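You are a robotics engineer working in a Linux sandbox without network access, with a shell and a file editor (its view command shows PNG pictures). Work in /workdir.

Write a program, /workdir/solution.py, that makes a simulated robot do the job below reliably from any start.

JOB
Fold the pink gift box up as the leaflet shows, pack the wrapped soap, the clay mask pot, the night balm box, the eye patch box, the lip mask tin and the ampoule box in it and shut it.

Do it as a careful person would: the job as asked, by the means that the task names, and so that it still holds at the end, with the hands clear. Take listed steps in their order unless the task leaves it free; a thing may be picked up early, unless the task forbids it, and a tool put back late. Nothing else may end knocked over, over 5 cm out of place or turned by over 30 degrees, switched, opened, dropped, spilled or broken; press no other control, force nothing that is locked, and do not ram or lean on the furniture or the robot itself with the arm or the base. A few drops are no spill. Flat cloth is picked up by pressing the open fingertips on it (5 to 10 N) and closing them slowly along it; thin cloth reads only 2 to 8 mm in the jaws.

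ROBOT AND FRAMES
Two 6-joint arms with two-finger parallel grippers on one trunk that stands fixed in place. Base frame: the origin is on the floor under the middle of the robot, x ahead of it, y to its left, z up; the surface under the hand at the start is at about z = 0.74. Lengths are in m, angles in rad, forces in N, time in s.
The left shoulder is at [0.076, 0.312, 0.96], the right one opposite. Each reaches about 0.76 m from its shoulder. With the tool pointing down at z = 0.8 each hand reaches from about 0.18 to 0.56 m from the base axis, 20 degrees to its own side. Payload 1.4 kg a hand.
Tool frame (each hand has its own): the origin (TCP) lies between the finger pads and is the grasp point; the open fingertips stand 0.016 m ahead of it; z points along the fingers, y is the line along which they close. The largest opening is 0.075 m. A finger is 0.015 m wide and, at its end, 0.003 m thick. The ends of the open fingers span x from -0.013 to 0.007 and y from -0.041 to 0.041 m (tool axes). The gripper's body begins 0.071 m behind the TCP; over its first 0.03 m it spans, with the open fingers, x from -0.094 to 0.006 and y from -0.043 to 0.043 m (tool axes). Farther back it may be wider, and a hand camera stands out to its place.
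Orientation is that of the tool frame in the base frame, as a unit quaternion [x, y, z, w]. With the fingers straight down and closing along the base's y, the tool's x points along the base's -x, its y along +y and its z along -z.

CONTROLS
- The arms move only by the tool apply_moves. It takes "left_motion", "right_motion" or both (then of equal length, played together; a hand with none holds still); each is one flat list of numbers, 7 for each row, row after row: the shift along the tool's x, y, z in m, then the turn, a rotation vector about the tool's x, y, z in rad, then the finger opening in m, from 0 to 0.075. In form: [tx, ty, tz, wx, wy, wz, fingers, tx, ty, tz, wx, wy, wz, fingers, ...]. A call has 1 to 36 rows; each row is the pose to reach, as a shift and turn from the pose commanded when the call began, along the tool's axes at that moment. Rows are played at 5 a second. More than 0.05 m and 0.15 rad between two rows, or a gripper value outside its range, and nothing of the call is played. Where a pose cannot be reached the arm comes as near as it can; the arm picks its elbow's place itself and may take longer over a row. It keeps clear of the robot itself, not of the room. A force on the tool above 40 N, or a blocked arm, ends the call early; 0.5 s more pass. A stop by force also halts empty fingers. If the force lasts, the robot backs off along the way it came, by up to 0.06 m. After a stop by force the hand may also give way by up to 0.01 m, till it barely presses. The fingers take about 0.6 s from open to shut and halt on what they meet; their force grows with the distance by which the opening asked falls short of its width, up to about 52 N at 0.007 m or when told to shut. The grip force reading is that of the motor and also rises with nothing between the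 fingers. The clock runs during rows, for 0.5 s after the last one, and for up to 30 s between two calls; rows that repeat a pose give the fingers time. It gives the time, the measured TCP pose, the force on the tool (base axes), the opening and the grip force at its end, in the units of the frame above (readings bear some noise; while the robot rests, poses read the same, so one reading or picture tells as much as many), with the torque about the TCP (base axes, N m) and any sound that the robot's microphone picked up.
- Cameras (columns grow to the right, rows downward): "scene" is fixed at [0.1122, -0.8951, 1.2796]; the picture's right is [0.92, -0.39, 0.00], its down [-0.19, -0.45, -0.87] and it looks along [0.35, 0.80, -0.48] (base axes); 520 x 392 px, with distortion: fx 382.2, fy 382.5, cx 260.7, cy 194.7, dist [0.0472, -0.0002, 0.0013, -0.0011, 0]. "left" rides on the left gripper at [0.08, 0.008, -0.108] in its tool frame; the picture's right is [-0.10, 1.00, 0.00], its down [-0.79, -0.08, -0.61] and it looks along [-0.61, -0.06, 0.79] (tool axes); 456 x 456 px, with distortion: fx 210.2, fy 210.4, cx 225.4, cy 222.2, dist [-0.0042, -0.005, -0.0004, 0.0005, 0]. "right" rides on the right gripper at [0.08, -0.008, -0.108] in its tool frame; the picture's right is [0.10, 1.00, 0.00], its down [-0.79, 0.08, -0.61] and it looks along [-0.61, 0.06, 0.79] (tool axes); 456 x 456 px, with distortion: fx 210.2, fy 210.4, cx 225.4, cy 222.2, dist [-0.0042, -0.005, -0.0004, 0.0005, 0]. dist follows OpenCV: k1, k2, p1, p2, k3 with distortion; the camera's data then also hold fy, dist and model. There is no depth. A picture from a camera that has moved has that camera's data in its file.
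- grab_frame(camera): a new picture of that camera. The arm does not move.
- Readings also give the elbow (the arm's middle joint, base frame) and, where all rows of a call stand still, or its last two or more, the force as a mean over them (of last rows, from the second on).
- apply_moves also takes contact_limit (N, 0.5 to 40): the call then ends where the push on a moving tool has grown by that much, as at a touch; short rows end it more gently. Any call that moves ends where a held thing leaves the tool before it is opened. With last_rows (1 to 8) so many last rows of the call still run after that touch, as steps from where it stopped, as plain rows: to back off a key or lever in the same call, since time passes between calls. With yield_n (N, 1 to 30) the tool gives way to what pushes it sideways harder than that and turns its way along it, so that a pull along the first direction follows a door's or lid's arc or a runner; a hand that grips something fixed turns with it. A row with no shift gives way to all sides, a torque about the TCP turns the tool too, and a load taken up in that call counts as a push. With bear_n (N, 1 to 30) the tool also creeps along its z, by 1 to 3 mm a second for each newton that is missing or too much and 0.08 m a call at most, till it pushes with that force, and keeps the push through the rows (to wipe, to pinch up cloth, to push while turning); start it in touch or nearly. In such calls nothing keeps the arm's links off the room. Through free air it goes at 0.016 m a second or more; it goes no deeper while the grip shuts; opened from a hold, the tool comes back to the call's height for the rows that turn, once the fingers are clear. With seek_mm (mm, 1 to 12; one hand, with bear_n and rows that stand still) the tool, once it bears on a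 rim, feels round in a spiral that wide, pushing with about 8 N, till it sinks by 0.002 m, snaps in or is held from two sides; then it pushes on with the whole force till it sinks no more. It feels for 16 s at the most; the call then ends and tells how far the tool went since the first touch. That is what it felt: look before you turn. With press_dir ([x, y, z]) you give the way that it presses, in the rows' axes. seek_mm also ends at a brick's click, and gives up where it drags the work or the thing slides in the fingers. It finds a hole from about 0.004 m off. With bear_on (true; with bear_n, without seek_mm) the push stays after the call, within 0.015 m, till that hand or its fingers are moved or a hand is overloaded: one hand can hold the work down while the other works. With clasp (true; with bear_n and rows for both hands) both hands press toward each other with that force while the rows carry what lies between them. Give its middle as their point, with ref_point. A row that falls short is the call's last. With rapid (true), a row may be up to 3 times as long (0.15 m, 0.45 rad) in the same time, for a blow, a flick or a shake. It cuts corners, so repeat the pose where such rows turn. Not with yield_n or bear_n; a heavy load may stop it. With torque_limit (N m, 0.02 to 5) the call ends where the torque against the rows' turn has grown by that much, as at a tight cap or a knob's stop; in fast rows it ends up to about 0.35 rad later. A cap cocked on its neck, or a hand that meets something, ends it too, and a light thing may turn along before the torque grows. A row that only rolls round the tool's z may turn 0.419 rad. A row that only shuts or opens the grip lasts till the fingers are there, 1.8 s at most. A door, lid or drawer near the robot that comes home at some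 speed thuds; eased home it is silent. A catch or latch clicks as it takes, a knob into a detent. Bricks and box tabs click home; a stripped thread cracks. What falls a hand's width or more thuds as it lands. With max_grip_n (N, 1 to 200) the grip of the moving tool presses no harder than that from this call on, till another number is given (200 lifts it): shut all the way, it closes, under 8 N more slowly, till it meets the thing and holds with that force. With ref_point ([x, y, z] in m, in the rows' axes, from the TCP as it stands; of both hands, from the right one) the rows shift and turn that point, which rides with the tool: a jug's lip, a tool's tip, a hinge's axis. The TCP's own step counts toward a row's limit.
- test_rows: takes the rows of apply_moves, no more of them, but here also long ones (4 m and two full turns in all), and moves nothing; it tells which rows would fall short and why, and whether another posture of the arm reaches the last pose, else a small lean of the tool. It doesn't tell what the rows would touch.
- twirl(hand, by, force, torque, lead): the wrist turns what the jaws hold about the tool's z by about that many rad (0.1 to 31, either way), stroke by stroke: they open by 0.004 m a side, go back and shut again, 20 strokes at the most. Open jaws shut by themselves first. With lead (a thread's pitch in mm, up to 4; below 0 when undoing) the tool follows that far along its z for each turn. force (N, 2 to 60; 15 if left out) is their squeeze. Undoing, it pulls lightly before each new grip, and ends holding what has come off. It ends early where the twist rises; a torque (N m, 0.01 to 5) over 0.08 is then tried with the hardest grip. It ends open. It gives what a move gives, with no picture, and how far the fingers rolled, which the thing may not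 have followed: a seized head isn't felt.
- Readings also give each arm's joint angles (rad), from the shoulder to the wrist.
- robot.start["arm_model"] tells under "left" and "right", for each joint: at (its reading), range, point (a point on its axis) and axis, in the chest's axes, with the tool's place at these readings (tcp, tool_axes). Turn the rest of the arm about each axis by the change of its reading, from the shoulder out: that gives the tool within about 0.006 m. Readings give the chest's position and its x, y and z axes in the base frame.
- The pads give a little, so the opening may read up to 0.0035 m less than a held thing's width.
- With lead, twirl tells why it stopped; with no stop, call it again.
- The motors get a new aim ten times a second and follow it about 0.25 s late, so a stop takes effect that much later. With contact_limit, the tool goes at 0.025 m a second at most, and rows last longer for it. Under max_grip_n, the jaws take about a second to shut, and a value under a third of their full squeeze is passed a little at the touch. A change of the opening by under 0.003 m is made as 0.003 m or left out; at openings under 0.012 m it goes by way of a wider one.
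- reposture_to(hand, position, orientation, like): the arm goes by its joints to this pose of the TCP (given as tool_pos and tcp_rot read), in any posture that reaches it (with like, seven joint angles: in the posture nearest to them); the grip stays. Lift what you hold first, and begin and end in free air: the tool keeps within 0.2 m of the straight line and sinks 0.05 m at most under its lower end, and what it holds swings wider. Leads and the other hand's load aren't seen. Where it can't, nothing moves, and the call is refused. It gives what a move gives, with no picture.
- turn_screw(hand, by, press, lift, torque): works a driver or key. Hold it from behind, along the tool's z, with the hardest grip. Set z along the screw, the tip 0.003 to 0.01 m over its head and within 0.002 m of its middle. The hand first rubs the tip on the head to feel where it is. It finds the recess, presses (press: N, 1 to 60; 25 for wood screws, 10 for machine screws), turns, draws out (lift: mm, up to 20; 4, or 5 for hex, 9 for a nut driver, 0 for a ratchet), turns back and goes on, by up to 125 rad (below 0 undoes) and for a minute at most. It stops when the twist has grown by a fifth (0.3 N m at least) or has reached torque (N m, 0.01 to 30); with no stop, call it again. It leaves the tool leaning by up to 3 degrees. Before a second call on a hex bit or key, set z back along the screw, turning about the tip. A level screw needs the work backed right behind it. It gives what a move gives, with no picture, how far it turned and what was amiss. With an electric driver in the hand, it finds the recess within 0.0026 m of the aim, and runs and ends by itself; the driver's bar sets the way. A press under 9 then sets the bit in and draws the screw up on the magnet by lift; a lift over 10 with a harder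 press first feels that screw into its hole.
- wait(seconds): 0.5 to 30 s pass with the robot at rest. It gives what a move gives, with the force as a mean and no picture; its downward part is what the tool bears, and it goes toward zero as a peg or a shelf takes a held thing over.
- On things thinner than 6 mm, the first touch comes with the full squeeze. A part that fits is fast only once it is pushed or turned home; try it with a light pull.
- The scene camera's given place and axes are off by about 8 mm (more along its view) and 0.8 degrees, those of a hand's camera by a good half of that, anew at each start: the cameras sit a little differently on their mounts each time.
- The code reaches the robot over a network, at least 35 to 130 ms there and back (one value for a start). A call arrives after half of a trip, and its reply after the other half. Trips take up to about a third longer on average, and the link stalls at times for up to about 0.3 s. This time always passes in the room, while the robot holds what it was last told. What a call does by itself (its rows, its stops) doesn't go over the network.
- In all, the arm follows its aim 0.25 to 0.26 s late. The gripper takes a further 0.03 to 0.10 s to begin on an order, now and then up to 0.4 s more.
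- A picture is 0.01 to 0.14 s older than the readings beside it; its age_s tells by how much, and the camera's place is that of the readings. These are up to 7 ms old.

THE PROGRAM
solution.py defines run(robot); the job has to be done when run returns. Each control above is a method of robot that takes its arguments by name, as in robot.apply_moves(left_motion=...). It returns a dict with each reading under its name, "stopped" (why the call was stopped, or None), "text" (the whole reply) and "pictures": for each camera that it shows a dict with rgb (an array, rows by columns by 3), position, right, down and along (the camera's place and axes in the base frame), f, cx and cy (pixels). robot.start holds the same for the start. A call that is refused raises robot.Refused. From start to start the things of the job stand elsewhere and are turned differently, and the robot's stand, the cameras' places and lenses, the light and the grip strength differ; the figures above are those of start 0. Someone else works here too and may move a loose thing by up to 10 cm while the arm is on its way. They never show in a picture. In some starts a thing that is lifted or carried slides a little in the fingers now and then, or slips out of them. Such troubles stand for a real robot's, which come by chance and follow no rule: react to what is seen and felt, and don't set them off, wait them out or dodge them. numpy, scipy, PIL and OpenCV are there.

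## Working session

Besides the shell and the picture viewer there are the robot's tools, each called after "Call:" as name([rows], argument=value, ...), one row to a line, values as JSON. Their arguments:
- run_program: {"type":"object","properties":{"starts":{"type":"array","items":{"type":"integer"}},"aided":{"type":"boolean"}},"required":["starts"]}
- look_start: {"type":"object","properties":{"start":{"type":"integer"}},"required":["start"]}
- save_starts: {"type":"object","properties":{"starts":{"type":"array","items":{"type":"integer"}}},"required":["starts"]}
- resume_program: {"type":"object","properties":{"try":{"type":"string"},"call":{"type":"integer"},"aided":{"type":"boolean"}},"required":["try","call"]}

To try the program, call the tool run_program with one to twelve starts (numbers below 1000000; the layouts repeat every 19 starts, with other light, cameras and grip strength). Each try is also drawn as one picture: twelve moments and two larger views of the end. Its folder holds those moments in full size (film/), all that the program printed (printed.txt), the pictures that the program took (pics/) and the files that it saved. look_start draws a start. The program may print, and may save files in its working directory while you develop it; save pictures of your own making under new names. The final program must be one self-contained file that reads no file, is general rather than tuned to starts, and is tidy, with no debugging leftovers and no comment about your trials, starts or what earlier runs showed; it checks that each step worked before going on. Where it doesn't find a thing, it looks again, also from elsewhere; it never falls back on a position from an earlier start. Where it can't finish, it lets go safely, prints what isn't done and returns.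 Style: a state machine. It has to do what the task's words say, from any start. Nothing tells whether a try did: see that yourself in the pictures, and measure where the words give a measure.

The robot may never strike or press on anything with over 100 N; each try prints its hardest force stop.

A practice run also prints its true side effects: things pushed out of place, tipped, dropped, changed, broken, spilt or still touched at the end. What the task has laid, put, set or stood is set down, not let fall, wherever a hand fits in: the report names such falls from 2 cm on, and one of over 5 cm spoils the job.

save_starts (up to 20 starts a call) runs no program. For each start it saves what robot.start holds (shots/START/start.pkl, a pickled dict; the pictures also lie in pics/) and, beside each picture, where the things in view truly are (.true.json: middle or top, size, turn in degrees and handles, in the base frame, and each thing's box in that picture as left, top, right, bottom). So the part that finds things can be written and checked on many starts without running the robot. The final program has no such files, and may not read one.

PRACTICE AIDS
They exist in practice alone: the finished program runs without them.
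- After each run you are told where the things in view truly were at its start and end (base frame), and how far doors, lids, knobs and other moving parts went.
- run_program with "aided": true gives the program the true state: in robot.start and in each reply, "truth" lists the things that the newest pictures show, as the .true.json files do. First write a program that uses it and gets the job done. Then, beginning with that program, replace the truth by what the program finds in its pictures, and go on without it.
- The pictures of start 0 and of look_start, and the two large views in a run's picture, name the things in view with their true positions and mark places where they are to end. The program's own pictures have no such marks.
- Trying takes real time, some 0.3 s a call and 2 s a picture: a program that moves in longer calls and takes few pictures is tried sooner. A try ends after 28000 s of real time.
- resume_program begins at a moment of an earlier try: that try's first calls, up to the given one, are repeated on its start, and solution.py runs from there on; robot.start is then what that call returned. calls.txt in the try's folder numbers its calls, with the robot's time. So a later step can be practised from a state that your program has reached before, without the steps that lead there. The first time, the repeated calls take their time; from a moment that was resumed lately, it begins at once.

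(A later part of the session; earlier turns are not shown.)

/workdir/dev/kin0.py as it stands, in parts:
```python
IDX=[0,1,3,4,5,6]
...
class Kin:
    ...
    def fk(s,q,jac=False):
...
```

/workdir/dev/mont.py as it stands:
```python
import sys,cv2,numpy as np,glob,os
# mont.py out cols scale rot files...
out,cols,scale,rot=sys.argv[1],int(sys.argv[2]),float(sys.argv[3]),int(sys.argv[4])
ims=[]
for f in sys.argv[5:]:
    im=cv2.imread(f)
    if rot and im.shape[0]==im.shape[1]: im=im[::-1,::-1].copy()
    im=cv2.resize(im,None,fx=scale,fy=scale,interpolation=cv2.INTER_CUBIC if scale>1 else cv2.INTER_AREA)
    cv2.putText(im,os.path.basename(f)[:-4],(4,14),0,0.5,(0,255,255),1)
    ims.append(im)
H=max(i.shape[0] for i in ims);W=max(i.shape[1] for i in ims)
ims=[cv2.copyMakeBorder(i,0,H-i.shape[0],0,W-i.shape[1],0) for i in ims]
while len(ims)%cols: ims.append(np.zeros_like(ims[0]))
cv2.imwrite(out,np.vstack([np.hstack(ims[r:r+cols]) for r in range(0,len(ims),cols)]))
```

Call:
run_program(starts=[0,5])

```text
start 0: the program ran to its end; ended at 111 s after 90 calls; force stops 0; side effects: none; picture: runs/003_start0/film.png
truly, at the start (base frame, m): pink gift box middle [0.423, -0.202, 0.741], turned -176.0 degrees; wrapped soap middle [0.517, 0.177, 0.755], turned -103.0 degrees; pink gift box inside top [0.423, -0.203, 0.742], turned -176.0 degrees; clay mask pot middle [0.505, 0.088, 0.755], turned -86.0 degrees; night balm box middle [0.585, 0.077, 0.755], turned -104.0 degrees; eye patch box middle [0.438, 0.188, 0.754], turned -94.0 degrees; lip mask tin middle [0.426, 0.099, 0.753], turned -107.0 degrees; ampoule box middle [0.597, 0.166, 0.753], turned -95.0 degrees; pink gift box right front ear middle [0.294, -0.11, 0.741],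 turned to -0.0 degrees (shut 90.0, open 0.0); pink gift box inner wall middle [0.411, -0.045, 0.741], turned to -0.0 degrees (shut 90.0, open 0.0); pink gift box wall top middle [0.414, -0.073, 0.741], turned to -0.0 degrees (shut 90.0, open 0.0); pink gift box front wall middle [0.416, -0.101, 0.741], turned to -0.0 degrees (shut 90.0, open 0.0); pink gift box right side middle [0.301, -0.211, 0.741], turned to 0.0 degrees (shut 90.0, open 0.0); pink gift box right back ear middle [0.309, -0.31, 0.741], turned to 0.0 degrees (shut 90.0, open 0.0); pink gift box left front ear middle [0.537, -0.092, 0.741], turned to -0.0 degrees (shut 90.0, open 0.0); pink gift box back wall middle [0.43, -0.302, 0.741], turned to -0.0 degrees (shut 90.0, open 0.0)
truly, at the end (base frame, m): pink gift box middle [0.423, -0.202, 0.741], turned -176.0 degrees; wrapped soap middle [0.517, 0.177, 0.755], turned -103.0 degrees; pink gift box inside top [0.423, -0.203, 0.742], turned -176.0 degrees; clay mask pot middle [0.505, 0.088, 0.755], turned -86.0 degrees; night balm box middle [0.585, 0.077, 0.755], turned -104.0 degrees; eye patch box middle [0.438, 0.188, 0.754], turned -94.0 degrees; lip mask tin middle [0.426, 0.099, 0.753], turned -107.0 degrees; ampoule box middle [0.597, 0.166, 0.753], turned -95.0 degrees; goods tray middle [0.511, 0.132, 0.747], turned -98.0 degrees; pink gift box left side middle [0.545, -0.193, 0.741], turned to 0.0 degrees (shut 90.0, open 0.0); gift box leaflet middle [0.721, -0.209, 0.873], turned -94.0 degrees; pink gift box left back ear middle [0.551, -0.293, 0.741], turned to 0.0 degrees (shut 90.0, open 0.0); pink gift box left front ear middle [0.537, -0.092, 0.741], turned to -0.0 degrees (shut 90.0, open 0.0); pink gift box back wall middle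 [0.43, -0.302, 0.741], turned to -0.0 degrees (shut 90.0, open 0.0); pink gift box front wall middle [0.416, -0.101, 0.741], turned to -0.0 degrees (shut 90.0, open 0.0); pink gift box left lid wing middle [0.55, -0.395, 0.741], turned to 0.0 degrees (shut 90.0, open 0.0)
truly, parts that move: pink gift box right front ear turns from 90 (shut) to 0 (open) degrees: -0 at the start, -0 to -0 on the way, -0 at the end; pink gift box inner wall turns from 90 (shut) to 0 (open) degrees: -0 at the start, -0 to -0 on the way, -0 at the end; pink gift box wall top turns from 90 (shut) to 0 (open) degrees: -0 at the start, -0 to -0 on the way, -0 at the end; pink gift box front wall turns from 90 (shut) to 0 (open) degrees: -0 at the start, -0 to -0 on the way, -0 at the end; pink gift box right side turns from 90 (shut) to 0 (open) degrees: 0 at the start, 0 to 0 on the way, 0 at the end; pink gift box right back ear turns from 90 (shut) to 0 (open) degrees: 0 at the start, 0 to 0 on the way, 0 at the end; pink gift box left front ear turns from 90 (shut) to 0 (open) degrees: -0 at the start, -0 to -0 on the way, -0 at the end; pink gift box back wall turns from 90 (shut) to 0 (open) degrees: -0 at the start, -0 to -0 on the way, -0 at the end

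start 5: the program ran to its end; ended at 108 s after 90 calls; force stops 0; side effects: none; picture: runs/003_start5/film.png
truly, at the start (base frame, m): pink gift box middle [0.446, -0.199, 0.741], turned 176.0 degrees; wrapped soap middle [0.505, 0.244, 0.755], turned -86.0 degrees; pink gift box inside top [0.446, -0.2, 0.742], turned 176.0 degrees; clay mask pot middle [0.52, 0.155, 0.755], turned -69.0 degrees; night balm box middle [0.599, 0.169, 0.755], turned -87.0 degrees; eye patch box middle [0.426, 0.231, 0.754], turned -77.0 degrees; lip mask tin middle [0.441, 0.142, 0.753], turned -90.0 degrees; ampoule box middle [0.584, 0.257, 0.753], turned -78.0 degrees; pink gift box right front ear middle [0.332, -0.089, 0.741], turned to -0.0 degrees (shut 90.0, open 0.0); pink gift box right side middle [0.324, -0.19, 0.741], turned to 0.0 degrees (shut 90.0, open 0.0); goods tray middle [0.512, 0.2, 0.747], turned -81.0 degrees; pink gift box inner wall middle [0.458, -0.042, 0.741], turned to -0.0 degrees (shut 90.0, open 0.0); pink gift box wall top middle [0.456, -0.07, 0.741], turned to -0.0 degrees (shut 90.0, open 0.0); pink gift box front wall middle [0.453, -0.099, 0.741], turned to -0.0 degrees (shut 90.0, open 0.0); pink gift box right back ear middle [0.317, -0.29, 0.741], turned to 0.0 degrees (shut 90.0, open 0.0); pink gift box back wall middle [0.438, -0.299, 0.741], turned to -0.0 degrees (shut 90.0, open 0.0)
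truly, at the end (base frame, m): pink gift box middle [0.446, -0.199, 0.741], turned 176.0 degrees; wrapped soap middle [0.505, 0.244, 0.755], turned -86.0 degrees; pink gift box inside top [0.446, -0.2, 0.742], turned 176.0 degrees; clay mask pot middle [0.52, 0.155, 0.755], turned -69.0 degrees; night balm box middle [0.599, 0.169, 0.755], turned -87.0 degrees; eye patch box middle [0.426, 0.231, 0.754], turned -77.0 degrees; lip mask tin middle [0.441, 0.142, 0.753], turned -90.0 degrees; ampoule box middle [0.584, 0.257, 0.753], turned -78.0 degrees; pink gift box left side middle [0.568, -0.208, 0.741], turned to 0.0 degrees (shut 90.0, open 0.0); goods tray middle [0.512, 0.2, 0.747], turned -81.0 degrees; gift box leaflet middle [0.731, -0.204, 0.873], turned -96.0 degrees; pink gift box left front ear middle [0.575, -0.107, 0.741], turned to -0.0 degrees (shut 90.0, open 0.0); pink gift box left back ear middle [0.56, -0.308, 0.741], turned to 0.0 degrees (shut 90.0, open 0.0); pink gift box front wall middle [0.453, -0.099, 0.741], turned to -0.0 degrees (shut 90.0, open 0.0); pink gift box back wall middle [0.438, -0.299, 0.741], turned to -0.0 degrees (shut 90.0, open 0.0); pink gift box wall top middle [0.456, -0.07, 0.741], turned to -0.0 degrees (shut 90.0, open 0.0)
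truly, parts that move: pink gift box right front ear turns from 90 (shut) to 0 (open) degrees: -0 at the start, -0 to -0 on the way, -0 at the end; pink gift box right side turns from 90 (shut) to 0 (open) degrees: 0 at the start, 0 to 0 on the way, 0 at the end; pink gift box inner wall turns from 90 (shut) to 0 (open) degrees: -0 at the start, -0 to -0 on the way, -0 at the end; pink gift box wall top turns from 90 (shut) to 0 (open) degrees: -0 at the start, -0 to -0 on the way, -0 at the end; pink gift box front wall turns from 90 (shut) to 0 (open) degrees: -0 at the start, -0 to -0 on the way, -0 at the end; pink gift box right back ear turns from 90 (shut) to 0 (open) degrees: 0 at the start, 0 to 0 on the way, 0 at the end; pink gift box back wall turns from 90 (shut) to 0 (open) degrees: -0 at the start, -0 to -0 on the way, -0 at the end; pink gift box right lid wing turns from 90 (shut) to 0 (open) degrees: 0 at the start, 0 to 0 on the way, 0 at the end
```

```bash
cd /workdir; cat > dev/an1.py <<'EOF'
exec(open('dev/base0.py').read()); exec(open('dev/kin0.py').read())
np.set_printoptions(linewidth=200,suppress=True,precision=1)
import sys
st=int(sys.argv[1])
L=pickle.load(open(f'runs/003_start{st}/log.pkl','rb')); S=pickle.load(open(f'shots/{st}/start.pkl','rb'))
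K={h:Kin(S,h) for h in ('left','right')}
prev={h:K[h].q0 for h in K}
for i,e in enumerate(L[:int(sys.argv[2])]):
    o=f'{i:2d}'
    for h in ['right']:
        q=np.array(e['r'][h+'_joint angles'])[IDX]
        p,R=K[h].fk(q)
        o+=f" dq {((e['qc'][h]-prev[h])*1000).round().astype(int)} err {((q-e['qc'][h])*1000).round().astype(int)} fk {(p-e['r'][h+'_tool_pos'])*1000} F {e['r'][h+'_force']}"
        prev[h]=e['qc'][h]
    print(o)
EOF
python3 dev/an1.py 0 90
```

```text
 0 dq [-619  -11  435 -418    0 -612] err [5 0 2 8 5 8] fk [-0.2  0.2 -0.1] F [4.2, 1.4, 0.4]
 1 dq [100  80  80  80 100 100] err [ -5  -6   0 -11 -18 -13] fk [-0.3 -0.3 -0.3] F [-1.0, -0.2, 1.2]
 2 dq [-100  -80  -80  -80 -100 -100] err [ 3  9 -2 12 16 15] fk [-0.4  0.1 -0.1] F [1.4, 0.8, -1.7]
 3 dq [0 0 0 0 0 0] err [ 1  5 -2  8  5  6] fk [0.  0.2 0.1] F [2.3, 1.3, -1.3]
 4 dq [-100  -80  -80  -80 -100 -100] err [-2  9 -4 13 16 12] fk [ 0.3 -0.4  0.1] F [1.8, -0.1, -1.8]
 5 dq [100  80  80  80 100 100] err [ -1  -3  -4  -8 -14 -11] fk [ 0.3  0.2 -0.2] F [0.0, -0.7, 2.5]
 6 dq [0 0 0 0 0 0] err [-1 -3 -4 -4 -5 -6] fk [ 0.2 -0.4 -0.1] F [-0.7, -0.3, 1.7]
 7 dq [10 10 10 10 10 10] err [ -2  -3  -3  -5  -8 -12] fk [-0.2 -0.2  0.3] F [1.0, -0.8, 0.9]
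 8 dq [10 10 10 10 10 10] err [-3 -6 -1 -8 -8 -5] fk [0.1 0.  0.1] F [0.0, -0.8, 1.9]
 9 dq [10 10 10 10 10 10] err [ -4  -2  -6  -4 -11  -6] fk [ 0.1 -0.1  0.1] F [0.3, 0.0, 1.0]
10 dq [10 10 10 10 10 10] err [ -1  -5  -3  -7 -11 -11] fk [-0.2  0.   0.1] F [-0.2, -1.0, 1.8]
11 dq [10 10 10 10 10 10] err [ 0 -4  1 -9 -8 -5] fk [-0.3 -0.2 -0.3] F [-0.9, -0.2, 0.4]
12 dq [10 10 10 10 10 10] err [ -1  -6   1 -12 -10 -10] fk [-0.2  0.1 -0.2] F [0.5, -0.1, 1.5]
13 dq [10 10 10 10 10 10] err [ -1   0  -4  -8 -11 -11] fk [-0.1 -0.2  0.1] F [-0.1, -1.4, 1.8]
14 dq [10 10 10 10 10 10] err [ -4  -3  -2  -9 -12 -11] fk [ 0.   0.  -0.1] F [-1.9, -1.0, 0.6]
15 dq [10 10 10 10 10 10] err [ -2  -8   2 -12 -10 -12] fk [ 0.1 -0.1  0.2] F [-0.2, -0.4, 0.5]
16 dq [10 10 10 10 10 10] err [ -1  -4  -2 -10  -9 -12] fk [ 0.1 -0.  -0.2] F [-0.5, -0.5, 1.7]
17 dq [-10 -10 -10 -10 -10 -10] err [ 0  4 -1  0  1  0] fk [ 0.1 -0.1 -0.3] F [0.1, -0.5, -2.3]
18 dq [-10 -10 -10 -10 -10 -10] err [ 3  2  0 10  9  7] fk [ 0.4 -0.1 -0. ] F [0.1, -0.3, -1.7]
19 dq [-10 -10 -10 -10 -10 -10] err [ 1  4  1 10  5  4] fk [-0.4 -0.1 -0.4] F [-0.8, 2.0, -1.4]
20 dq [-10 -10 -10 -10 -10 -10] err [ 2  1  1  9 13 11] fk [ 0.3 -0.4 -0. ] F [-0.3, -0.7, -1.1]
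21 dq [-10 -10 -10 -10 -10 -10] err [ 2  4  2 11  9  9] fk [ 0.1 -0.2  0.4] F [1.8, 1.8, -1.4]
22 dq [-10 -10 -10 -10 -10 -10] err [ 5  6  2  7 12 10] fk [ 0.1 -0.1  0. ] F [2.4, 1.0, -2.0]
23 dq [-10 -10 -10 -10 -10 -10] err [1 0 1 6 8 6] fk [ 0.1  0.3 -0. ] F [3.2, 0.9, 0.1]
24 dq [-10 -10 -10 -10 -10 -10] err [ 0  5  1 11  9  4] fk [-0.2 -0.4 -0.2] F [0.9, 1.0, -1.9]
25 dq [-10 -10 -10 -10 -10 -10] err [ 2  2  4  7 11 10] fk [ 0.2 -0.5  0.2] F [-0.8, -0.2, -3.2]
26 dq [-10 -10 -10 -10 -10 -10] err [ 3  4  3  5 12  6] fk [ 0.3 -0.3  0. ] F [0.1, 0.8, -1.8]
27 dq [-10 -10 -10 -10 -10 -10] err [ 1  3  3  8 12 11] fk [ 0.1  0.1 -0. ] F [0.6, 1.2, -2.2]
28 dq [-10 -10 -10 -10 -10 -10] err [ 4  6  1 11  9  9] fk [-0.7 -0.   0.2] F [-0.1, 1.0, -2.2]
29 dq [-10 -10 -10 -10 -10 -10] err [ 3  2  4  7 12  7] fk [0.2 0.4 0.2] F [0.7, 0.2, -1.4]
30 dq [-10 -10 -10 -10 -10 -10] err [ 1  4  3 10 10 10] fk [-0.3  0.1 -0.5] F [1.9, 0.5, -1.5]
31 dq [ 57  77  47 110  91 -40] err [ -2  -3  -5  -6 -12   8] fk [-0.  -0.3 -0.1] F [-0.3, -0.5, 2.1]
32 dq [ -49  -49  -82 -130  -23  103] err [  2   4   4  14   9 -15] fk [ 0.   0.1 -0. ] F [0.9, 1.0, -1.9]
33 dq [ 62  -5  17  96 -23 -54] err [ -3   3   0 -12   8   8] fk [-0.2 -0.2 -0.4] F [4.4, 0.7, -0.2]
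34 dq [-15  -8  41  27 -48  50] err [ 0  4 -1 -6 12 -9] fk [-0.5 -0.  -0.2] F [4.6, 2.1, 0.9]
35 dq [-41 -30   9 -15   1 -91] err [ 1  2 -1  7  8 10] fk [-0.2  0.  -0.1] F [4.8, 1.7, 0.8]
36 dq [ -22  127  -14 -111   64  140] err [  2  -9   4   8  -8 -15] fk [ 0.1 -0.2  0.3] F [-0.9, 0.5, 2.3]
37 dq [120 -77  63  63 -16 -23] err [-5  2  1 -9  5  8] fk [-0.2 -0.8 -0.2] F [4.2, 0.7, 0.1]
38 dq [  -3   81 -119   59   72   27] err [ -1  -2   1 -10 -13  -9] fk [ 0.2 -0.1 -0.3] F [-4.4, -1.4, -0.3]
39 dq [-20  -7  40 -52 -86  -4] err [ 2  5 -6 14 16 -3] fk [-0.2  0.2 -0.3] F [1.6, 1.3, 0.7]
40 dq [  -7  -66  106  -76   64 -138] err [  0   2   0   9 -12  14] fk [0.3 0.2 0.1] F [4.3, 1.2, 0.1]
41 dq [  21  -46 -129   36  -41   78] err [ -2  -1  11 -15   8 -16] fk [-0.4  0.2  0.2] F [0.3, -0.9, -2.3]
42 dq [ 11  23  68  49  42 -65] err [-2 -5 -1 -7 -8 11] fk [-0.1 -0.1  0. ] F [0.5, -0.4, 1.4]
43 dq [-152   -1  -76    9  -92   89] err [  3  -4   9 -13  13 -12] fk [-0.  -0.2  0.2] F [-2.9, 0.1, -0.7]
44 dq [ 77  98 112 -55  -1  26] err [ -2  -2  -4  12   7 -10] fk [ 0.1  0.1 -0.1] F [-0.8, -0.1, 1.1]
45 dq [  -54   798 -1419   402    37  -113] err [  2   2 -14  -1  -9   8] fk [0.  0.1 0.1] F [-7.1, -1.0, 0.0]
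46 dq [100  80  80  80 100 100] err [ -2 -10   9 -14 -16 -11] fk [-0.2  0.   0.2] F [-1.1, -0.1, 1.5]
47 dq [-100  -80  -80  -80 -100 -100] err [ 0 -6 29 -6 10  8] fk [ 0.3 -0.1 -0.6] F [0.6, -0.5, -2.5]
48 dq [0 0 0 0 0 0] err [ 0 -6 28 -6 10  6] fk [-0.  -0.2 -0.8] F [-0.1, 0.5, -2.2]
49 dq [-100  -80  -80  -80 -100 -100] err [ -3  27 -37  29  11  10] fk [-0.2 -0.5 -0.1] F [3.9, -0.6, -1.2]
50 dq [100  80  80  80 100 100] err [  0   4 -20  -6  -9  -7] fk [-0.1 -0.8 -0.2] F [-4.1, -1.5, 0.4]
51 dq [0 0 0 0 0 0] err [  0  11 -34  13  -7  -6] fk [ 0.1 -0.7  0. ] F [-6.1, -0.1, -0.7]
52 dq [10 10 10 10 10 10] err [ -3  -1  -7   0 -12  -7] fk [ 0.  -0.4  0.5] F [-5.7, -1.4, 1.1]
53 dq [10 10 10 10 10 10] err [ -2   3 -13   0 -10  -8] fk [-0.1  0.4 -0.7] F [-2.1, -1.0, 1.9]
54 dq [10 10 10 10 10 10] err [ -2   2   6  -1 -11  -6] fk [ 0.2 -0.1  0.1] F [8.2, 0.2, -0.8]
55 dq [10 10 10 10 10 10] err [ -1 -15  42 -16  -9  -4] fk [0.1 0.5 0.3] F [9.8, 0.4, -0.7]
56 dq [10 10 10 10 10 10] err [ -3  -4  -2  -7 -10  -9] fk [ 0.2 -0.2  0.4] F [-7.5, -2.5, 0.0]
57 dq [10 10 10 10 10 10] err [ -2  -5  15 -10  -8  -3] fk [-0.1  0.  -0.6] F [5.5, 1.5, 0.0]
58 dq [10 10 10 10 10 10] err [ -3  -5  12 -10 -13 -11] fk [-0.3  0.  -0.2] F [3.4, -0.6, 0.0]
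59 dq [10 10 10 10 10 10] err [ -3 -11  16 -16  -7  -4] fk [-0.1 -0.5 -0.4] F [-6.6, -0.6, 0.2]
60 dq [10 10 10 10 10 10] err [ -4 -14  21 -16  -8  -8] fk [ 0.4 -0.3 -0.1] F [1.7, 0.2, 0.2]
61 dq [10 10 10 10 10 10] err [ -4  -5  11 -14 -11 -13] fk [ 0.1 -0.5 -0.3] F [3.3, -0.3, 1.1]
62 dq [-10 -10 -10 -10 -10 -10] err [-1 -4 23 -5 -1 -1] fk [-0.2 -0.4 -0.6] F [2.7, 1.0, -2.4]
63 dq [-10 -10 -10 -10 -10 -10] err [-1  1  7  1  7  5] fk [-0.  -0.2 -0.3] F [-1.1, 0.0, -0.8]
64 dq [-10 -10 -10 -10 -10 -10] err [ 0 -3  8  1  8 10] fk [0.3 0.2 0.1] F [-3.3, 0.3, -0.9]
65 dq [-10 -10 -10 -10 -10 -10] err [  1  16 -39  18   8   6] fk [-0.1  0.2 -0.4] F [-9.0, -1.4, -0.1]
66 dq [-10 -10 -10 -10 -10 -10] err [ -1   1 -12   9  11  12] fk [ 0.3 -0.8  0.4] F [-7.6, -1.0, 1.3]
67 dq [-10 -10 -10 -10 -10 -10] err [-1  8  0 10  7  7] fk [-0.3  0.1 -0.4] F [8.7, 1.9, -1.3]
68 dq [-10 -10 -10 -10 -10 -10] err [ 0  7 -1  8  6  4] fk [ 0.2  0.5 -0.1] F [-0.2, 0.7, -2.0]
69 dq [-10 -10 -10 -10 -10 -10] err [ -1  14 -17  16   4   4] fk [-0.2 -0.1  0.1] F [7.0, 1.2, -0.3]
70 dq [-10 -10 -10 -10 -10 -10] err [ -1   8 -23   8   6   5] fk [-0.2 -0.2 -0.1] F [-5.7, -0.1, -0.2]
71 dq [-10 -10 -10 -10 -10 -10] err [ 0 -8 26  3  9  6] fk [ 0.1 -0.5 -0.1] F [4.9, 1.6, -0.4]
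72 dq [-10 -10 -10 -10 -10 -10] err [-2  0 -8 -5  6  6] fk [ 0.1 -0.2  0.4] F [-7.5, -0.1, -0.2]
73 dq [-10 -10 -10 -10 -10 -10] err [ -1  10 -10  17   8   7] fk [ 0.4 -0.2 -0. ] F [5.4, 1.0, -2.0]
74 dq [-10 -10 -10 -10 -10 -10] err [-1 11 -9 14  7  7] fk [-0.4 -0.3  0.2] F [5.6, 0.9, -0.5]
75 dq [-10 -10 -10 -10 -10 -10] err [  0 -22  36 -15   7   8] fk [-0.2  0.2 -0.1] F [-7.6, 0.5, -1.0]
76 dq [101  90  67 113 108  80] err [ -2 -18  39 -27 -16 -13] fk [-0.1  0.1 -0.2] F [5.6, 0.6, 0.1]
77 dq [ -78   16  -17  -61 -117  -36] err [ 0 -3 -3 10  9  3] fk [-0.1 -0.5 -0.2] F [-8.6, -0.7, 0.5]
78 dq [ 93 -51 -39 -63  77 -53] err [  1   2 -10   4 -13  13] fk [-0.4  0.3 -0.4] F [-5.5, -0.6, 0.9]
79 dq [-128  -32  -41   86  -94   32] err [  0  13 -25   3   8  -9] fk [0.3 0.2 0.6] F [-1.7, 0.1, -1.8]
80 dq [-17 -51 129 -15  65 -37] err [ -1 -11  14 -10  -8   7] fk [-0.2 -0.4 -0.2] F [-8.3, 0.2, -1.7]
81 dq [   3   81 -107   28   -1  132] err [  0 -23  43 -24  -7 -18] fk [-0.  -0.2  0.4] F [2.4, -0.5, 1.5]
82 dq [  90   54  -21    4  -17 -106] err [ -3  -6   5 -14   5  11] fk [ 0.2 -0.7 -0.4] F [-3.0, -0.9, 0.4]
83 dq [  9 -20 117 -82  66 -16] err [ -3  -7  23   2 -14   9] fk [ 0.3 -0.   0.2] F [9.7, 0.7, 0.2]
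84 dq [   6   10 -106   61    4  121] err [ -2 -20  45 -29  -6 -12] fk [-0.  -0.2 -0.2] F [1.6, 0.0, -1.2]
85 dq [ 27 -60 116   0 -84 -34] err [-1 -8 29 -8 12  9] fk [-0.1  0.3  0. ] F [9.5, 1.7, -0.6]
86 dq [ -78   18 -119   37   62    9] err [ -2   9 -22   4 -10  -2] fk [-0.  -0.4 -0.3] F [1.4, -0.1, 1.2]
87 dq [ 17  36 140 -93 -82 -69] err [ -1  -1 -10  18  11  11] fk [-0.   0.1  0.2] F [-0.4, 0.9, 2.0]
88 dq [-55   8 -69  21 116 -49] err [  0  16 -38   7 -15  10] fk [ 0.  -0.2 -0.5] F [-5.3, 0.0, -0.2]
89 dq [ 120 -106   -8  -74 -118  128] err [ -2  -4  17   5  12 -17] fk [ 0.1 -0.1 -0.4] F [-0.4, 0.4, -1.0]
```

```bash
cd /workdir; cat > dev/p1_core.py <<'EOF'
import math

import cv2
import numpy as np
from scipy.spatial.transform import Rotation

HANDS = ("left", "right")
UP = np.array([0.0, 0.0, 1.0])
OPEN = 0.075
TIP = np.array([0.0, 0.0, 0.016])       # end of the shut fingers, tool frame


# ---------------------------------------------------------------- geometry

def unit(v):
    v = np.asarray(v, float)
    return v / np.linalg.norm(v)


def turn(axis, angle):
    """Rotation matrix about a unit axis."""
    x, y, z = axis
    c, s = math.cos(angle), math.sin(angle)
    k = 1 - c
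    return np.array([[c + x * x * k, x * y * k - z * s, x * z * k + y * s],
                     [y * x * k + z * s, c + y * y * k, y * z * k - x * s],
                     [z * x * k - y * s, z * y * k + x * s, c + z * z * k]])


def rot_exp(w):
    angle = math.sqrt(w[0] ** 2 + w[1] ** 2 + w[2] ** 2)
    return np.eye(3) if angle < 1e-12 else turn(np.asarray(w) / angle, angle)


def rot_log(R):
    w = 0.5 * np.array([R[2, 1] - R[1, 2], R[0, 2] - R[2, 0], R[1, 0] - R[0, 1]])
    s, c = math.sqrt(w @ w), 0.5 * (R[0, 0] + R[1, 1] + R[2, 2] - 1)
    if c < -0.99:
        return Rotation.from_matrix(R).as_rotvec()
    return w if s < 1e-9 else w * (math.atan2(s, c) / s)


def pose(R=None, p=(0.0, 0.0, 0.0)):
    T = np.eye(4)
    if R is not None:
        T[:3, :3] = R
    T[:3, 3] = p
    return T


def inverse(T):
    return pose(T[:3, :3].T, -T[:3, :3].T @ T[:3, 3])


def carry(T, points):
    return np.asarray(points, float) @ T[:3, :3].T + T[:3, 3]


def blend(A, B, t):
    R = A[:3, :3] @ rot_exp(t * rot_log(A[:3, :3].T @ B[:3, :3]))
    return pose(R, A[:3, 3] + t * (B[:3, 3] - A[:3, 3]))


def apart(A, B):
    """Distance and angle between two poses."""
    return (float(np.linalg.norm(A[:3, 3] - B[:3, 3])),
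            float(np.linalg.norm(rot_log(A[:3, :3].T @ B[:3, :3]))))


def axes(z, x):
    """Tool axes with the fingers along z and the camera side towards x."""
    z = unit(z)
    x = unit(np.asarray(x, float) - z * (z @ x))
    return np.column_stack([x, np.cross(z, x), z])


def tool_at(point, R, contact=TIP):
    """Tool pose that puts a point of the tool at a place."""
    return pose(R, np.asarray(point, float) - R @ contact)


class Kinematics:
    """Forward and inverse kinematics of one arm, from the robot's own arm model."""
    JOINTS = [0, 1, 3, 4, 5, 6]

    def __init__(self, start, hand):
        model = start["arm_model"][hand]
        chest = np.array(start["chest position"])
        self.q0 = np.array(model["at"])[self.JOINTS]
        self.range = np.array(model["range"])[self.JOINTS]
        self.point = np.array(model["point"])[self.JOINTS] + chest
        self.axis = np.array([unit(model["axis"][j]) for j in self.JOINTS])
        R = Rotation.from_matrix(np.array(model["tool_axes"]).T).as_matrix()
        self.home = pose(R, np.array(model["tcp"]) + chest)

    def chain(self, q):
        """Tool pose, and the axis and a point of each joint."""
        R, t = np.eye(3), np.zeros(3)
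        axis, point = np.empty((6, 3)), np.empty((6, 3))
        for j in range(6):
            axis[j], point[j] = R @ self.axis[j], R @ self.point[j] + t
            R = R @ turn(self.axis[j], q[j] - self.q0[j])
            t = point[j] - R @ self.point[j]
        return pose(R, t) @ self.home, axis, point

    def forward(self, q):
        return self.chain(q)[0]

    def jacobian(self, q):
        T, axis, point = self.chain(q)
        return T, np.vstack([np.cross(axis, T[:3, 3] - point).T, axis.T])

    def solve(self, goal, q):
        """Joint angles near q for a pose, and by how much they miss it."""
        q = np.array(q, float)
        for _ in range(40):
            T, J = self.jacobian(q)
            miss = np.r_[goal[:3, 3] - T[:3, 3], 0.2 * rot_log(goal[:3, :3] @ T[:3, :3].T)]
            if np.abs(miss).max() < 2e-5:
                break
            J[3:] *= 0.2
            step = np.linalg.solve(J.T @ J + 2e-5 * np.eye(6), J.T @ miss)
            q = np.clip(q + step / max(1.0, np.abs(step).max() / 0.4),
                        self.range[:, 0], self.range[:, 1])
        return q, float(np.linalg.norm(miss))
EOF
cat > dev/x_bot.py <<'EOF'

import pickle, json, os
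np.set_printoptions(linewidth=200,suppress=True,precision=4)
class Bot:
    def __init__(s,robot,resume=None):
        s.r=robot; s.last=robot.start; s.log={}
        if resume:
            s.log={k:v for k,v in pickle.load(open(f'/workdir/runs/{resume[0]}/log.pkl','rb')).items() if k<=resume[1]}
            e=s.log[resume[1]]; s.n=resume[1]; s.cmd=dict(e['cmd']); s.g=dict(e['g']); s.K=s.log[0]['K']; s.last=e['last']; s.T=dict(e['T']); s.mem=dict(e['mem'])
            s.K={h:Kinematics(s.log[0]['start'],h) for h in HANDS}
        else:
            s.n=0; s.K={h:Kinematics(robot.start,h) for h in HANDS}; s.cmd={h:s.K[h].home.copy() for h in HANDS}; s.g={h:OPEN for h in HANDS}; s.T={}; s.mem={}
            s.note(robot.start,False); s.log[0]['K']=None; s.log[0]['start']={k:v for k,v in robot.start.items() if k!='pictures'}
    def note(s,r,inc=True):
        s.n+=inc
        if 'left_tool_pos' in r: s.last={k:v for k,v in r.items() if k!='pictures'}
        for t in r.get('truth') or []: s.T[t['name'].replace('pink gift box ','')]=t
        s.log[s.n]=dict(cmd=dict(s.cmd),g=dict(s.g),last=s.last,T=dict(s.T),mem=dict(s.mem),truth=r.get('truth'),pics={c:{k:v for k,v in p.items()} for c,p in r.get('pictures',{}).items()})
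    def save(s): pickle.dump(s.log,open('log.pkl','wb'))
    def meas(s,h): return pose(Rotation.from_quat(s.last[h+'_tcp_rot']).as_matrix(),s.last[h+'_tool_pos'])
    def q(s,h): return np.array(s.last[h+'_joint angles'])[Kinematics.JOINTS]
    def pic(s,c):
        r=s.r.grab_frame(camera=c); s.note(r); return r['pictures'][c]
    def box(s):
        b=s.T['pink gift box']; return pose(turn(UP,np.radians(b['yaw']+180)),[*b['centre'][:2],0.74])
    def angles(s,fresh=True):
        tr=s.log[s.n]['truth'] or []
        o=' '.join(f"{t['name'][14:]}={t['now']:.0f};" for t in tr if 'now' in t and (abs(t['now'])>0.5))
        b=[t for t in tr if t['name']=='pink gift box']
        return (f"box {b[0]['centre']} {b[0]['yaw']} tilt {b[0]['tilt']} " if b else '')+o
    def go(s,left=None,right=None,gl=None,gr=None,step=0.03,astep=0.12,hold=0,tag='',**kw):
        P={h:([p] if isinstance(p,np.ndarray) else list(p)) for h,p in (('left',left),('right',right)) if p is not None}
        for h,g in (('left',gl),('right',gr)):
            if g is not None:
                s.g[h]=g; P.setdefault(h,[s.cmd[h]])
        m=max(len(p) for p in P.values())
        for h in P: P[h]=[s.cmd[h]]+P[h]+[P[h][-1]]*(m-len(P[h]))
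        rows={h:[] for h in P}
        for i in range(m):
            n=max(1,*[int(np.ceil(max(np.array(apart(P[h][i],P[h][i+1]))/[step,astep]))) for h in P])
            for h in P: rows[h]+=[blend(P[h][i],P[h][i+1],k/n) for k in range(1,n+1)]
        for h in P:
            rows[h]+=[rows[h][-1]]*hold
            q=s.q(h); worst=0; 
            for T in rows[h]:
                q,e=s.K[h].solve(T,q); worst=max(worst,e)
            if worst>0.001 or q[2]<0.5: print('  !! reach',h,worst,q)
        N=len(next(iter(rows.values())))
        for a in range(0,N,36):
            args={}
            for h in P:
                I=inverse(s.cmd[h]); L=[]
                for T in rows[h][a:a+36]:
                    D=I@T; L+=[*D[:3,3],*rot_log(D[:3,:3]),s.g[h]]
                args[h+'_motion']=[float(x) for x in L]; s.cmd[h]=rows[h][a:a+36][-1]
            r=s.r.apply_moves(**args,**kw); s.note(r)
            if r['stopped']:
                for h in P: s.cmd[h]=s.meas(h)
                s.log[s.n]['cmd']=dict(s.cmd)
                break
        o=f"#{s.n} {tag} "
        for h in P:
            M=s.meas(h); o+=f"{h[0]}: tip {(carry(M,TIP)*1000).round(1)} err {((carry(M,TIP)-carry(s.cmd[h],TIP))*1000).round(1)} F {s.last[h+'_force']} w {s.last[h+'_gripper_width']*1000:.1f} "
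        extra=[k+':'+str(v) for k,v in r.items() if k=='stopped' and v or 'sound' in k or 'hear' in k]
        print(o,*extra,s.angles())
        return r
def lean(heading,tilt,roll=0):
    """fingers tilted from straight down towards heading (deg); roll about the fingers"""
    h=np.radians(heading); t=np.radians(tilt); d=np.array([np.cos(h),np.sin(h),0])
    return axes(d*np.sin(t)-UP*np.cos(t),-d*np.cos(t)-UP*np.sin(t))@turn(UP,np.radians(roll))
def run(robot):
    b=Bot(robot,globals().get('RESUME'))
    try: main(b)
    finally: b.save()
EOF
cat > dev/x.sh <<'EOF'
#!/bin/bash
# usage: x.sh < experiment
cd /workdir; cat dev/p1_core.py dev/x_bot.py - > solution.py; python3 -m py_compile solution.py
EOF
chmod +x dev/x.sh; dev/x.sh <<'EOF'
def main(b):
    B=b.box()
    # blank from above
    for u,v,z in ((0.07,0.06,0.92),(0.07,-0.1,0.92),(0.07,-0.22,0.92),(0.0,0.06,0.87),(0.0,-0.1,0.87),(0.0,-0.22,0.87),(0.09,-0.07,1.0)):
        p=carry(B,[u,v,0]); p[2]=z
        b.go(right=pose(lean(4,-5 if u==0 else 0),p-[0.02,0,0]),hold=2); b.pic('right')
    # gripper from the other hand
    b.go(left=pose(lean(-90,40,0),[0.33,0.07,0.95]),right=pose(lean(0,0),[0.33,-0.12,0.88]),gr=0.075)
    for roll in (-90,-45,0,45,90):
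        b.go(right=pose(lean(0,0,roll),[0.33,-0.08,0.88]),hold=2); b.pic('left')
    b.go(gr=0.0,hold=4);  b.pic('left'); b.pic('right')
    for roll in (0,-90):
        b.go(right=pose(lean(0,0,roll),[0.33,-0.08,0.88]),hold=2); b.pic('left')
    b.pic('scene')
EOF
```

```text
(no output)
```

Call:
run_program(starts=[0], aided=true)

```text
start 0: the program ran to its end; ended at 45 s after 33 calls; force stops 0; side effects: none; picture: runs/004_start0/film.png
truly, at the start (base frame, m): pink gift box middle [0.423, -0.202, 0.741], turned -176.0 degrees; wrapped soap middle [0.517, 0.177, 0.755], turned -103.0 degrees; pink gift box inside top [0.423, -0.203, 0.742], turned -176.0 degrees; clay mask pot middle [0.505, 0.088, 0.755], turned -86.0 degrees; night balm box middle [0.585, 0.077, 0.755], turned -104.0 degrees; eye patch box middle [0.438, 0.188, 0.754], turned -94.0 degrees; lip mask tin middle [0.426, 0.099, 0.753], turned -107.0 degrees; ampoule box middle [0.597, 0.166, 0.753], turned -95.0 degrees; pink gift box right front ear middle [0.294, -0.11, 0.741], turned to -0.0 degrees (shut 90.0, open 0.0); pink gift box inner wall middle [0.411, -0.045, 0.741], turned to -0.0 degrees (shut 90.0, open 0.0); pink gift box wall top middle [0.414, -0.073, 0.741], turned to -0.0 degrees (shut 90.0, open 0.0); pink gift box front wall middle [0.416, -0.101, 0.741], turned to -0.0 degrees (shut 90.0, open 0.0); pink gift box right side middle [0.301, -0.211, 0.741], turned to 0.0 degrees (shut 90.0, open 0.0); pink gift box right back ear middle [0.309, -0.31, 0.741], turned to 0.0 degrees (shut 90.0, open 0.0); pink gift box left front ear middle [0.537, -0.092, 0.741], turned to -0.0 degrees (shut 90.0, open 0.0); pink gift box back wall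 middle [0.43, -0.302, 0.741], turned to -0.0 degrees (shut 90.0, open 0.0)
truly, at the end (base frame, m): pink gift box middle [0.423, -0.202, 0.741], turned -176.0 degrees; wrapped soap middle [0.517, 0.177, 0.755], turned -103.0 degrees; pink gift box inside top [0.423, -0.203, 0.742], turned -176.0 degrees; clay mask pot middle [0.505, 0.088, 0.755], turned -86.0 degrees; night balm box middle [0.585, 0.077, 0.755], turned -104.0 degrees; eye patch box middle [0.438, 0.188, 0.754], turned -94.0 degrees; lip mask tin middle [0.426, 0.099, 0.753], turned -107.0 degrees; ampoule box middle [0.597, 0.166, 0.753], turned -95.0 degrees; pink gift box right front ear middle [0.294, -0.11, 0.741], turned to -0.0 degrees (shut 90.0, open 0.0); pink gift box right side middle [0.301, -0.211, 0.741], turned to 0.0 degrees (shut 90.0, open 0.0); pink gift box front wall middle [0.416, -0.101, 0.741], turned to -0.0 degrees (shut 90.0, open 0.0); pink gift box wall top middle [0.414, -0.073, 0.741], turned to -0.0 degrees (shut 90.0, open 0.0); pink gift box inner wall middle [0.411, -0.045, 0.741], turned to -0.0 degrees (shut 90.0, open 0.0); pink gift box right back ear middle [0.309, -0.31, 0.741], turned to 0.0 degrees (shut 90.0, open 0.0); pink gift box back wall middle [0.43, -0.302, 0.741], turned to -0.0 degrees (shut 90.0, open 0.0); pink gift box left front ear middle [0.537, -0.092, 0.741], turned to -0.0 degrees (shut 90.0, open 0.0)
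truly, parts that move: pink gift box right front ear turns from 90 (shut) to 0 (open) degrees: -0 at the start, -0 to -0 on the way, -0 at the end; pink gift box inner wall turns from 90 (shut) to 0 (open) degrees: -0 at the start, -0 to -0 on the way, -0 at the end; pink gift box wall top turns from 90 (shut) to 0 (open) degrees: -0 at the start, -0 to -0 on the way, -0 at the end; pink gift box front wall turns from 90 (shut) to 0 (open) degrees: -0 at the start, -0 to -0 on the way, -0 at the end; pink gift box right side turns from 90 (shut) to 0 (open) degrees: 0 at the start, 0 to 0 on the way, 0 at the end; pink gift box right back ear turns from 90 (shut) to 0 (open) degrees: 0 at the start, 0 to 0 on the way, 0 at the end; pink gift box left front ear turns from 90 (shut) to 0 (open) degrees: -0 at the start, -0 to -0 on the way, -0 at the end; pink gift box back wall turns from 90 (shut) to 0 (open) degrees: -0 at the start, -0 to -0 on the way, -0 at the end
2 -137.   904.9] err [0.5 0.3 0.9] F [-9.3, -3.2, -2.1] w 74.9  box [0.423, -0.202, 0.741] -176.0 tilt 0 
#3  r: tip [ 477.8 -297.5  903.8] err [-2.  -0.6 -0.2] F [-1.7, 0.2, -2.1] w 74.9  box [0.423, -0.202, 0.741] -176.0 tilt 0 
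  !! reach right 0.0016271082427347994 [-0.2358  0.9771  0.6234  1.5359  1.5707 -0.3057]
#5  r: tip [ 488.3 -418.3  904.4] err [ 0.2 -1.7  0.4] F [-8.9, 2.3, -1.7] w 74.9  box [0.423, -0.202, 0.741] -176.0 tilt 0 
#7  r: tip [ 396.9 -142.7  855.6] err [-0.5 -0.5  1.5] F [-6.0, -2.1, -0.5] w 74.9  box [0.423, -0.202, 0.741] -176.0 tilt 0 
#9  r: tip [ 406.6 -300.2  853.9] err [-2.   1.7 -0.2] F [1.2, 0.0, -0.4] w 74.9  box [0.423, -0.202, 0.741] -176.0 tilt 0 
#11  r: tip [ 419.  -420.1  854.8] err [2.  1.4 0.8] F [-6.7, 2.0, -0.5] w 74.9  box [0.423, -0.202, 0.741] -176.0 tilt 0 
  !! reach right 0.13172076602148777 [0.0779 0.8941 0.4349 1.4734 1.5707 0.008 ]
#13  r: tip [ 467.7 -325.9  934.8] err [-29.9 -60.4 -49.2] F [-8.6, 0.6, -2.8] w 74.9  box [0.423, -0.202, 0.741] -176.0 tilt 0 
  !! reach right 0.1359821220070287 [0.5207 0.4033 1.7409 0.9974 1.5707 0.5206]
#15  l: tip [326.6  63.9 936.8] err [-3.4  4.2 -0.9] F [-4.6, 1.6, -1.7] w 74.9 r: tip [ 291.4 -183.5  817.2] err [-38.6 -63.5 -46.8] F [4.3, 0.9, -1.8] w 74.9  box [0.423, -0.202, 0.741] -176.0 tilt 0 
#16  r: tip [ 294.7 -140.2  817.1] err [-35.3 -60.2 -46.9] F [1.9, 0.0, 0.3] w 74.9  box [0.423, -0.202, 0.741] -176.0 tilt 0 
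#18  r: tip [ 296.1 -139.3  817.9] err [-33.9 -59.3 -46.1] F [-4.0, -2.9, 0.2] w 74.9  box [0.423, -0.202, 0.741] -176.0 tilt 0 
#20  r: tip [ 294.1 -139.3  816.4] err [-35.9 -59.3 -47.6] F [3.6, 2.5, -1.5] w 74.9  box [0.423, -0.202, 0.741] -176.0 tilt 0 
#22  r: tip [ 293.1 -139.6  816.2] err [-36.9 -59.6 -47.8] F [4.0, 2.0, -0.4] w 74.9  box [0.423, -0.202, 0.741] -176.0 tilt 0 
  !! reach right 0.018129379356314437 [0.5773 0.2622 1.9335 0.9459 1.5707 2.0595]
#24  r: tip [ 292.9 -139.8  816.6] err [-37.1 -59.8 -47.4] F [3.5, 0.2, -1.3] w 74.9  box [0.423, -0.202, 0.741] -176.0 tilt 0 
  !! reach right 0.018129379356314437 [0.5773 0.2622 1.9335 0.9459 1.5707 2.0595]
#26  r: tip [ 293.4 -139.3  817.2] err [-36.6 -59.3 -46.8] F [-1.8, -1.8, 0.5] w 0.0  box [0.423, -0.202, 0.741] -176.0 tilt 0 
#29  r: tip [ 296.  -138.   817.4] err [-34.  -58.  -46.6] F [-3.7, -2.1, 0.1] w 0.0  box [0.423, -0.202, 0.741] -176.0 tilt 0 
#31  r: tip [ 293.  -140.6  816.7] err [-37.  -60.6 -47.3] F [-1.5, -2.7, -0.1] w 0.0  box [0.423, -0.202, 0.741] -176.0 tilt 0
```

```bash
cd /workdir; P=runs/004_start0/pics; ls $P/*.png | tr '\n' ' '; python3 dev/mont.py v/a.png 4 1.0 1 $(ls $P/*_right.png | tail -n +2); python3 dev/mont.py v/b.png 4 1.0 1 $(ls $P/*_left.png | tail -n +2)
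```

```text
runs/004_start0/pics/000_left.png runs/004_start0/pics/000_right.png runs/004_start0/pics/000_scene.png runs/004_start0/pics/002_right.png runs/004_start0/pics/004_right.png runs/004_start0/pics/007_right.png runs/004_start0/pics/010_right.png runs/004_start0/pics/012_right.png runs/004_start0/pics/014_right.png runs/004_start0/pics/017_right.png runs/004_start0/pics/021_left.png runs/004_start0/pics/023_left.png runs/004_start0/pics/026_left.png runs/004_start0/pics/028_left.png runs/004_start0/pics/031_left.png runs/004_start0/pics/033_left.png runs/004_start0/pics/034_right.png runs/004_start0/pics/037_left.png runs/004_start0/pics/039_left.png runs/004_start0/pics/040_scene.png 
```

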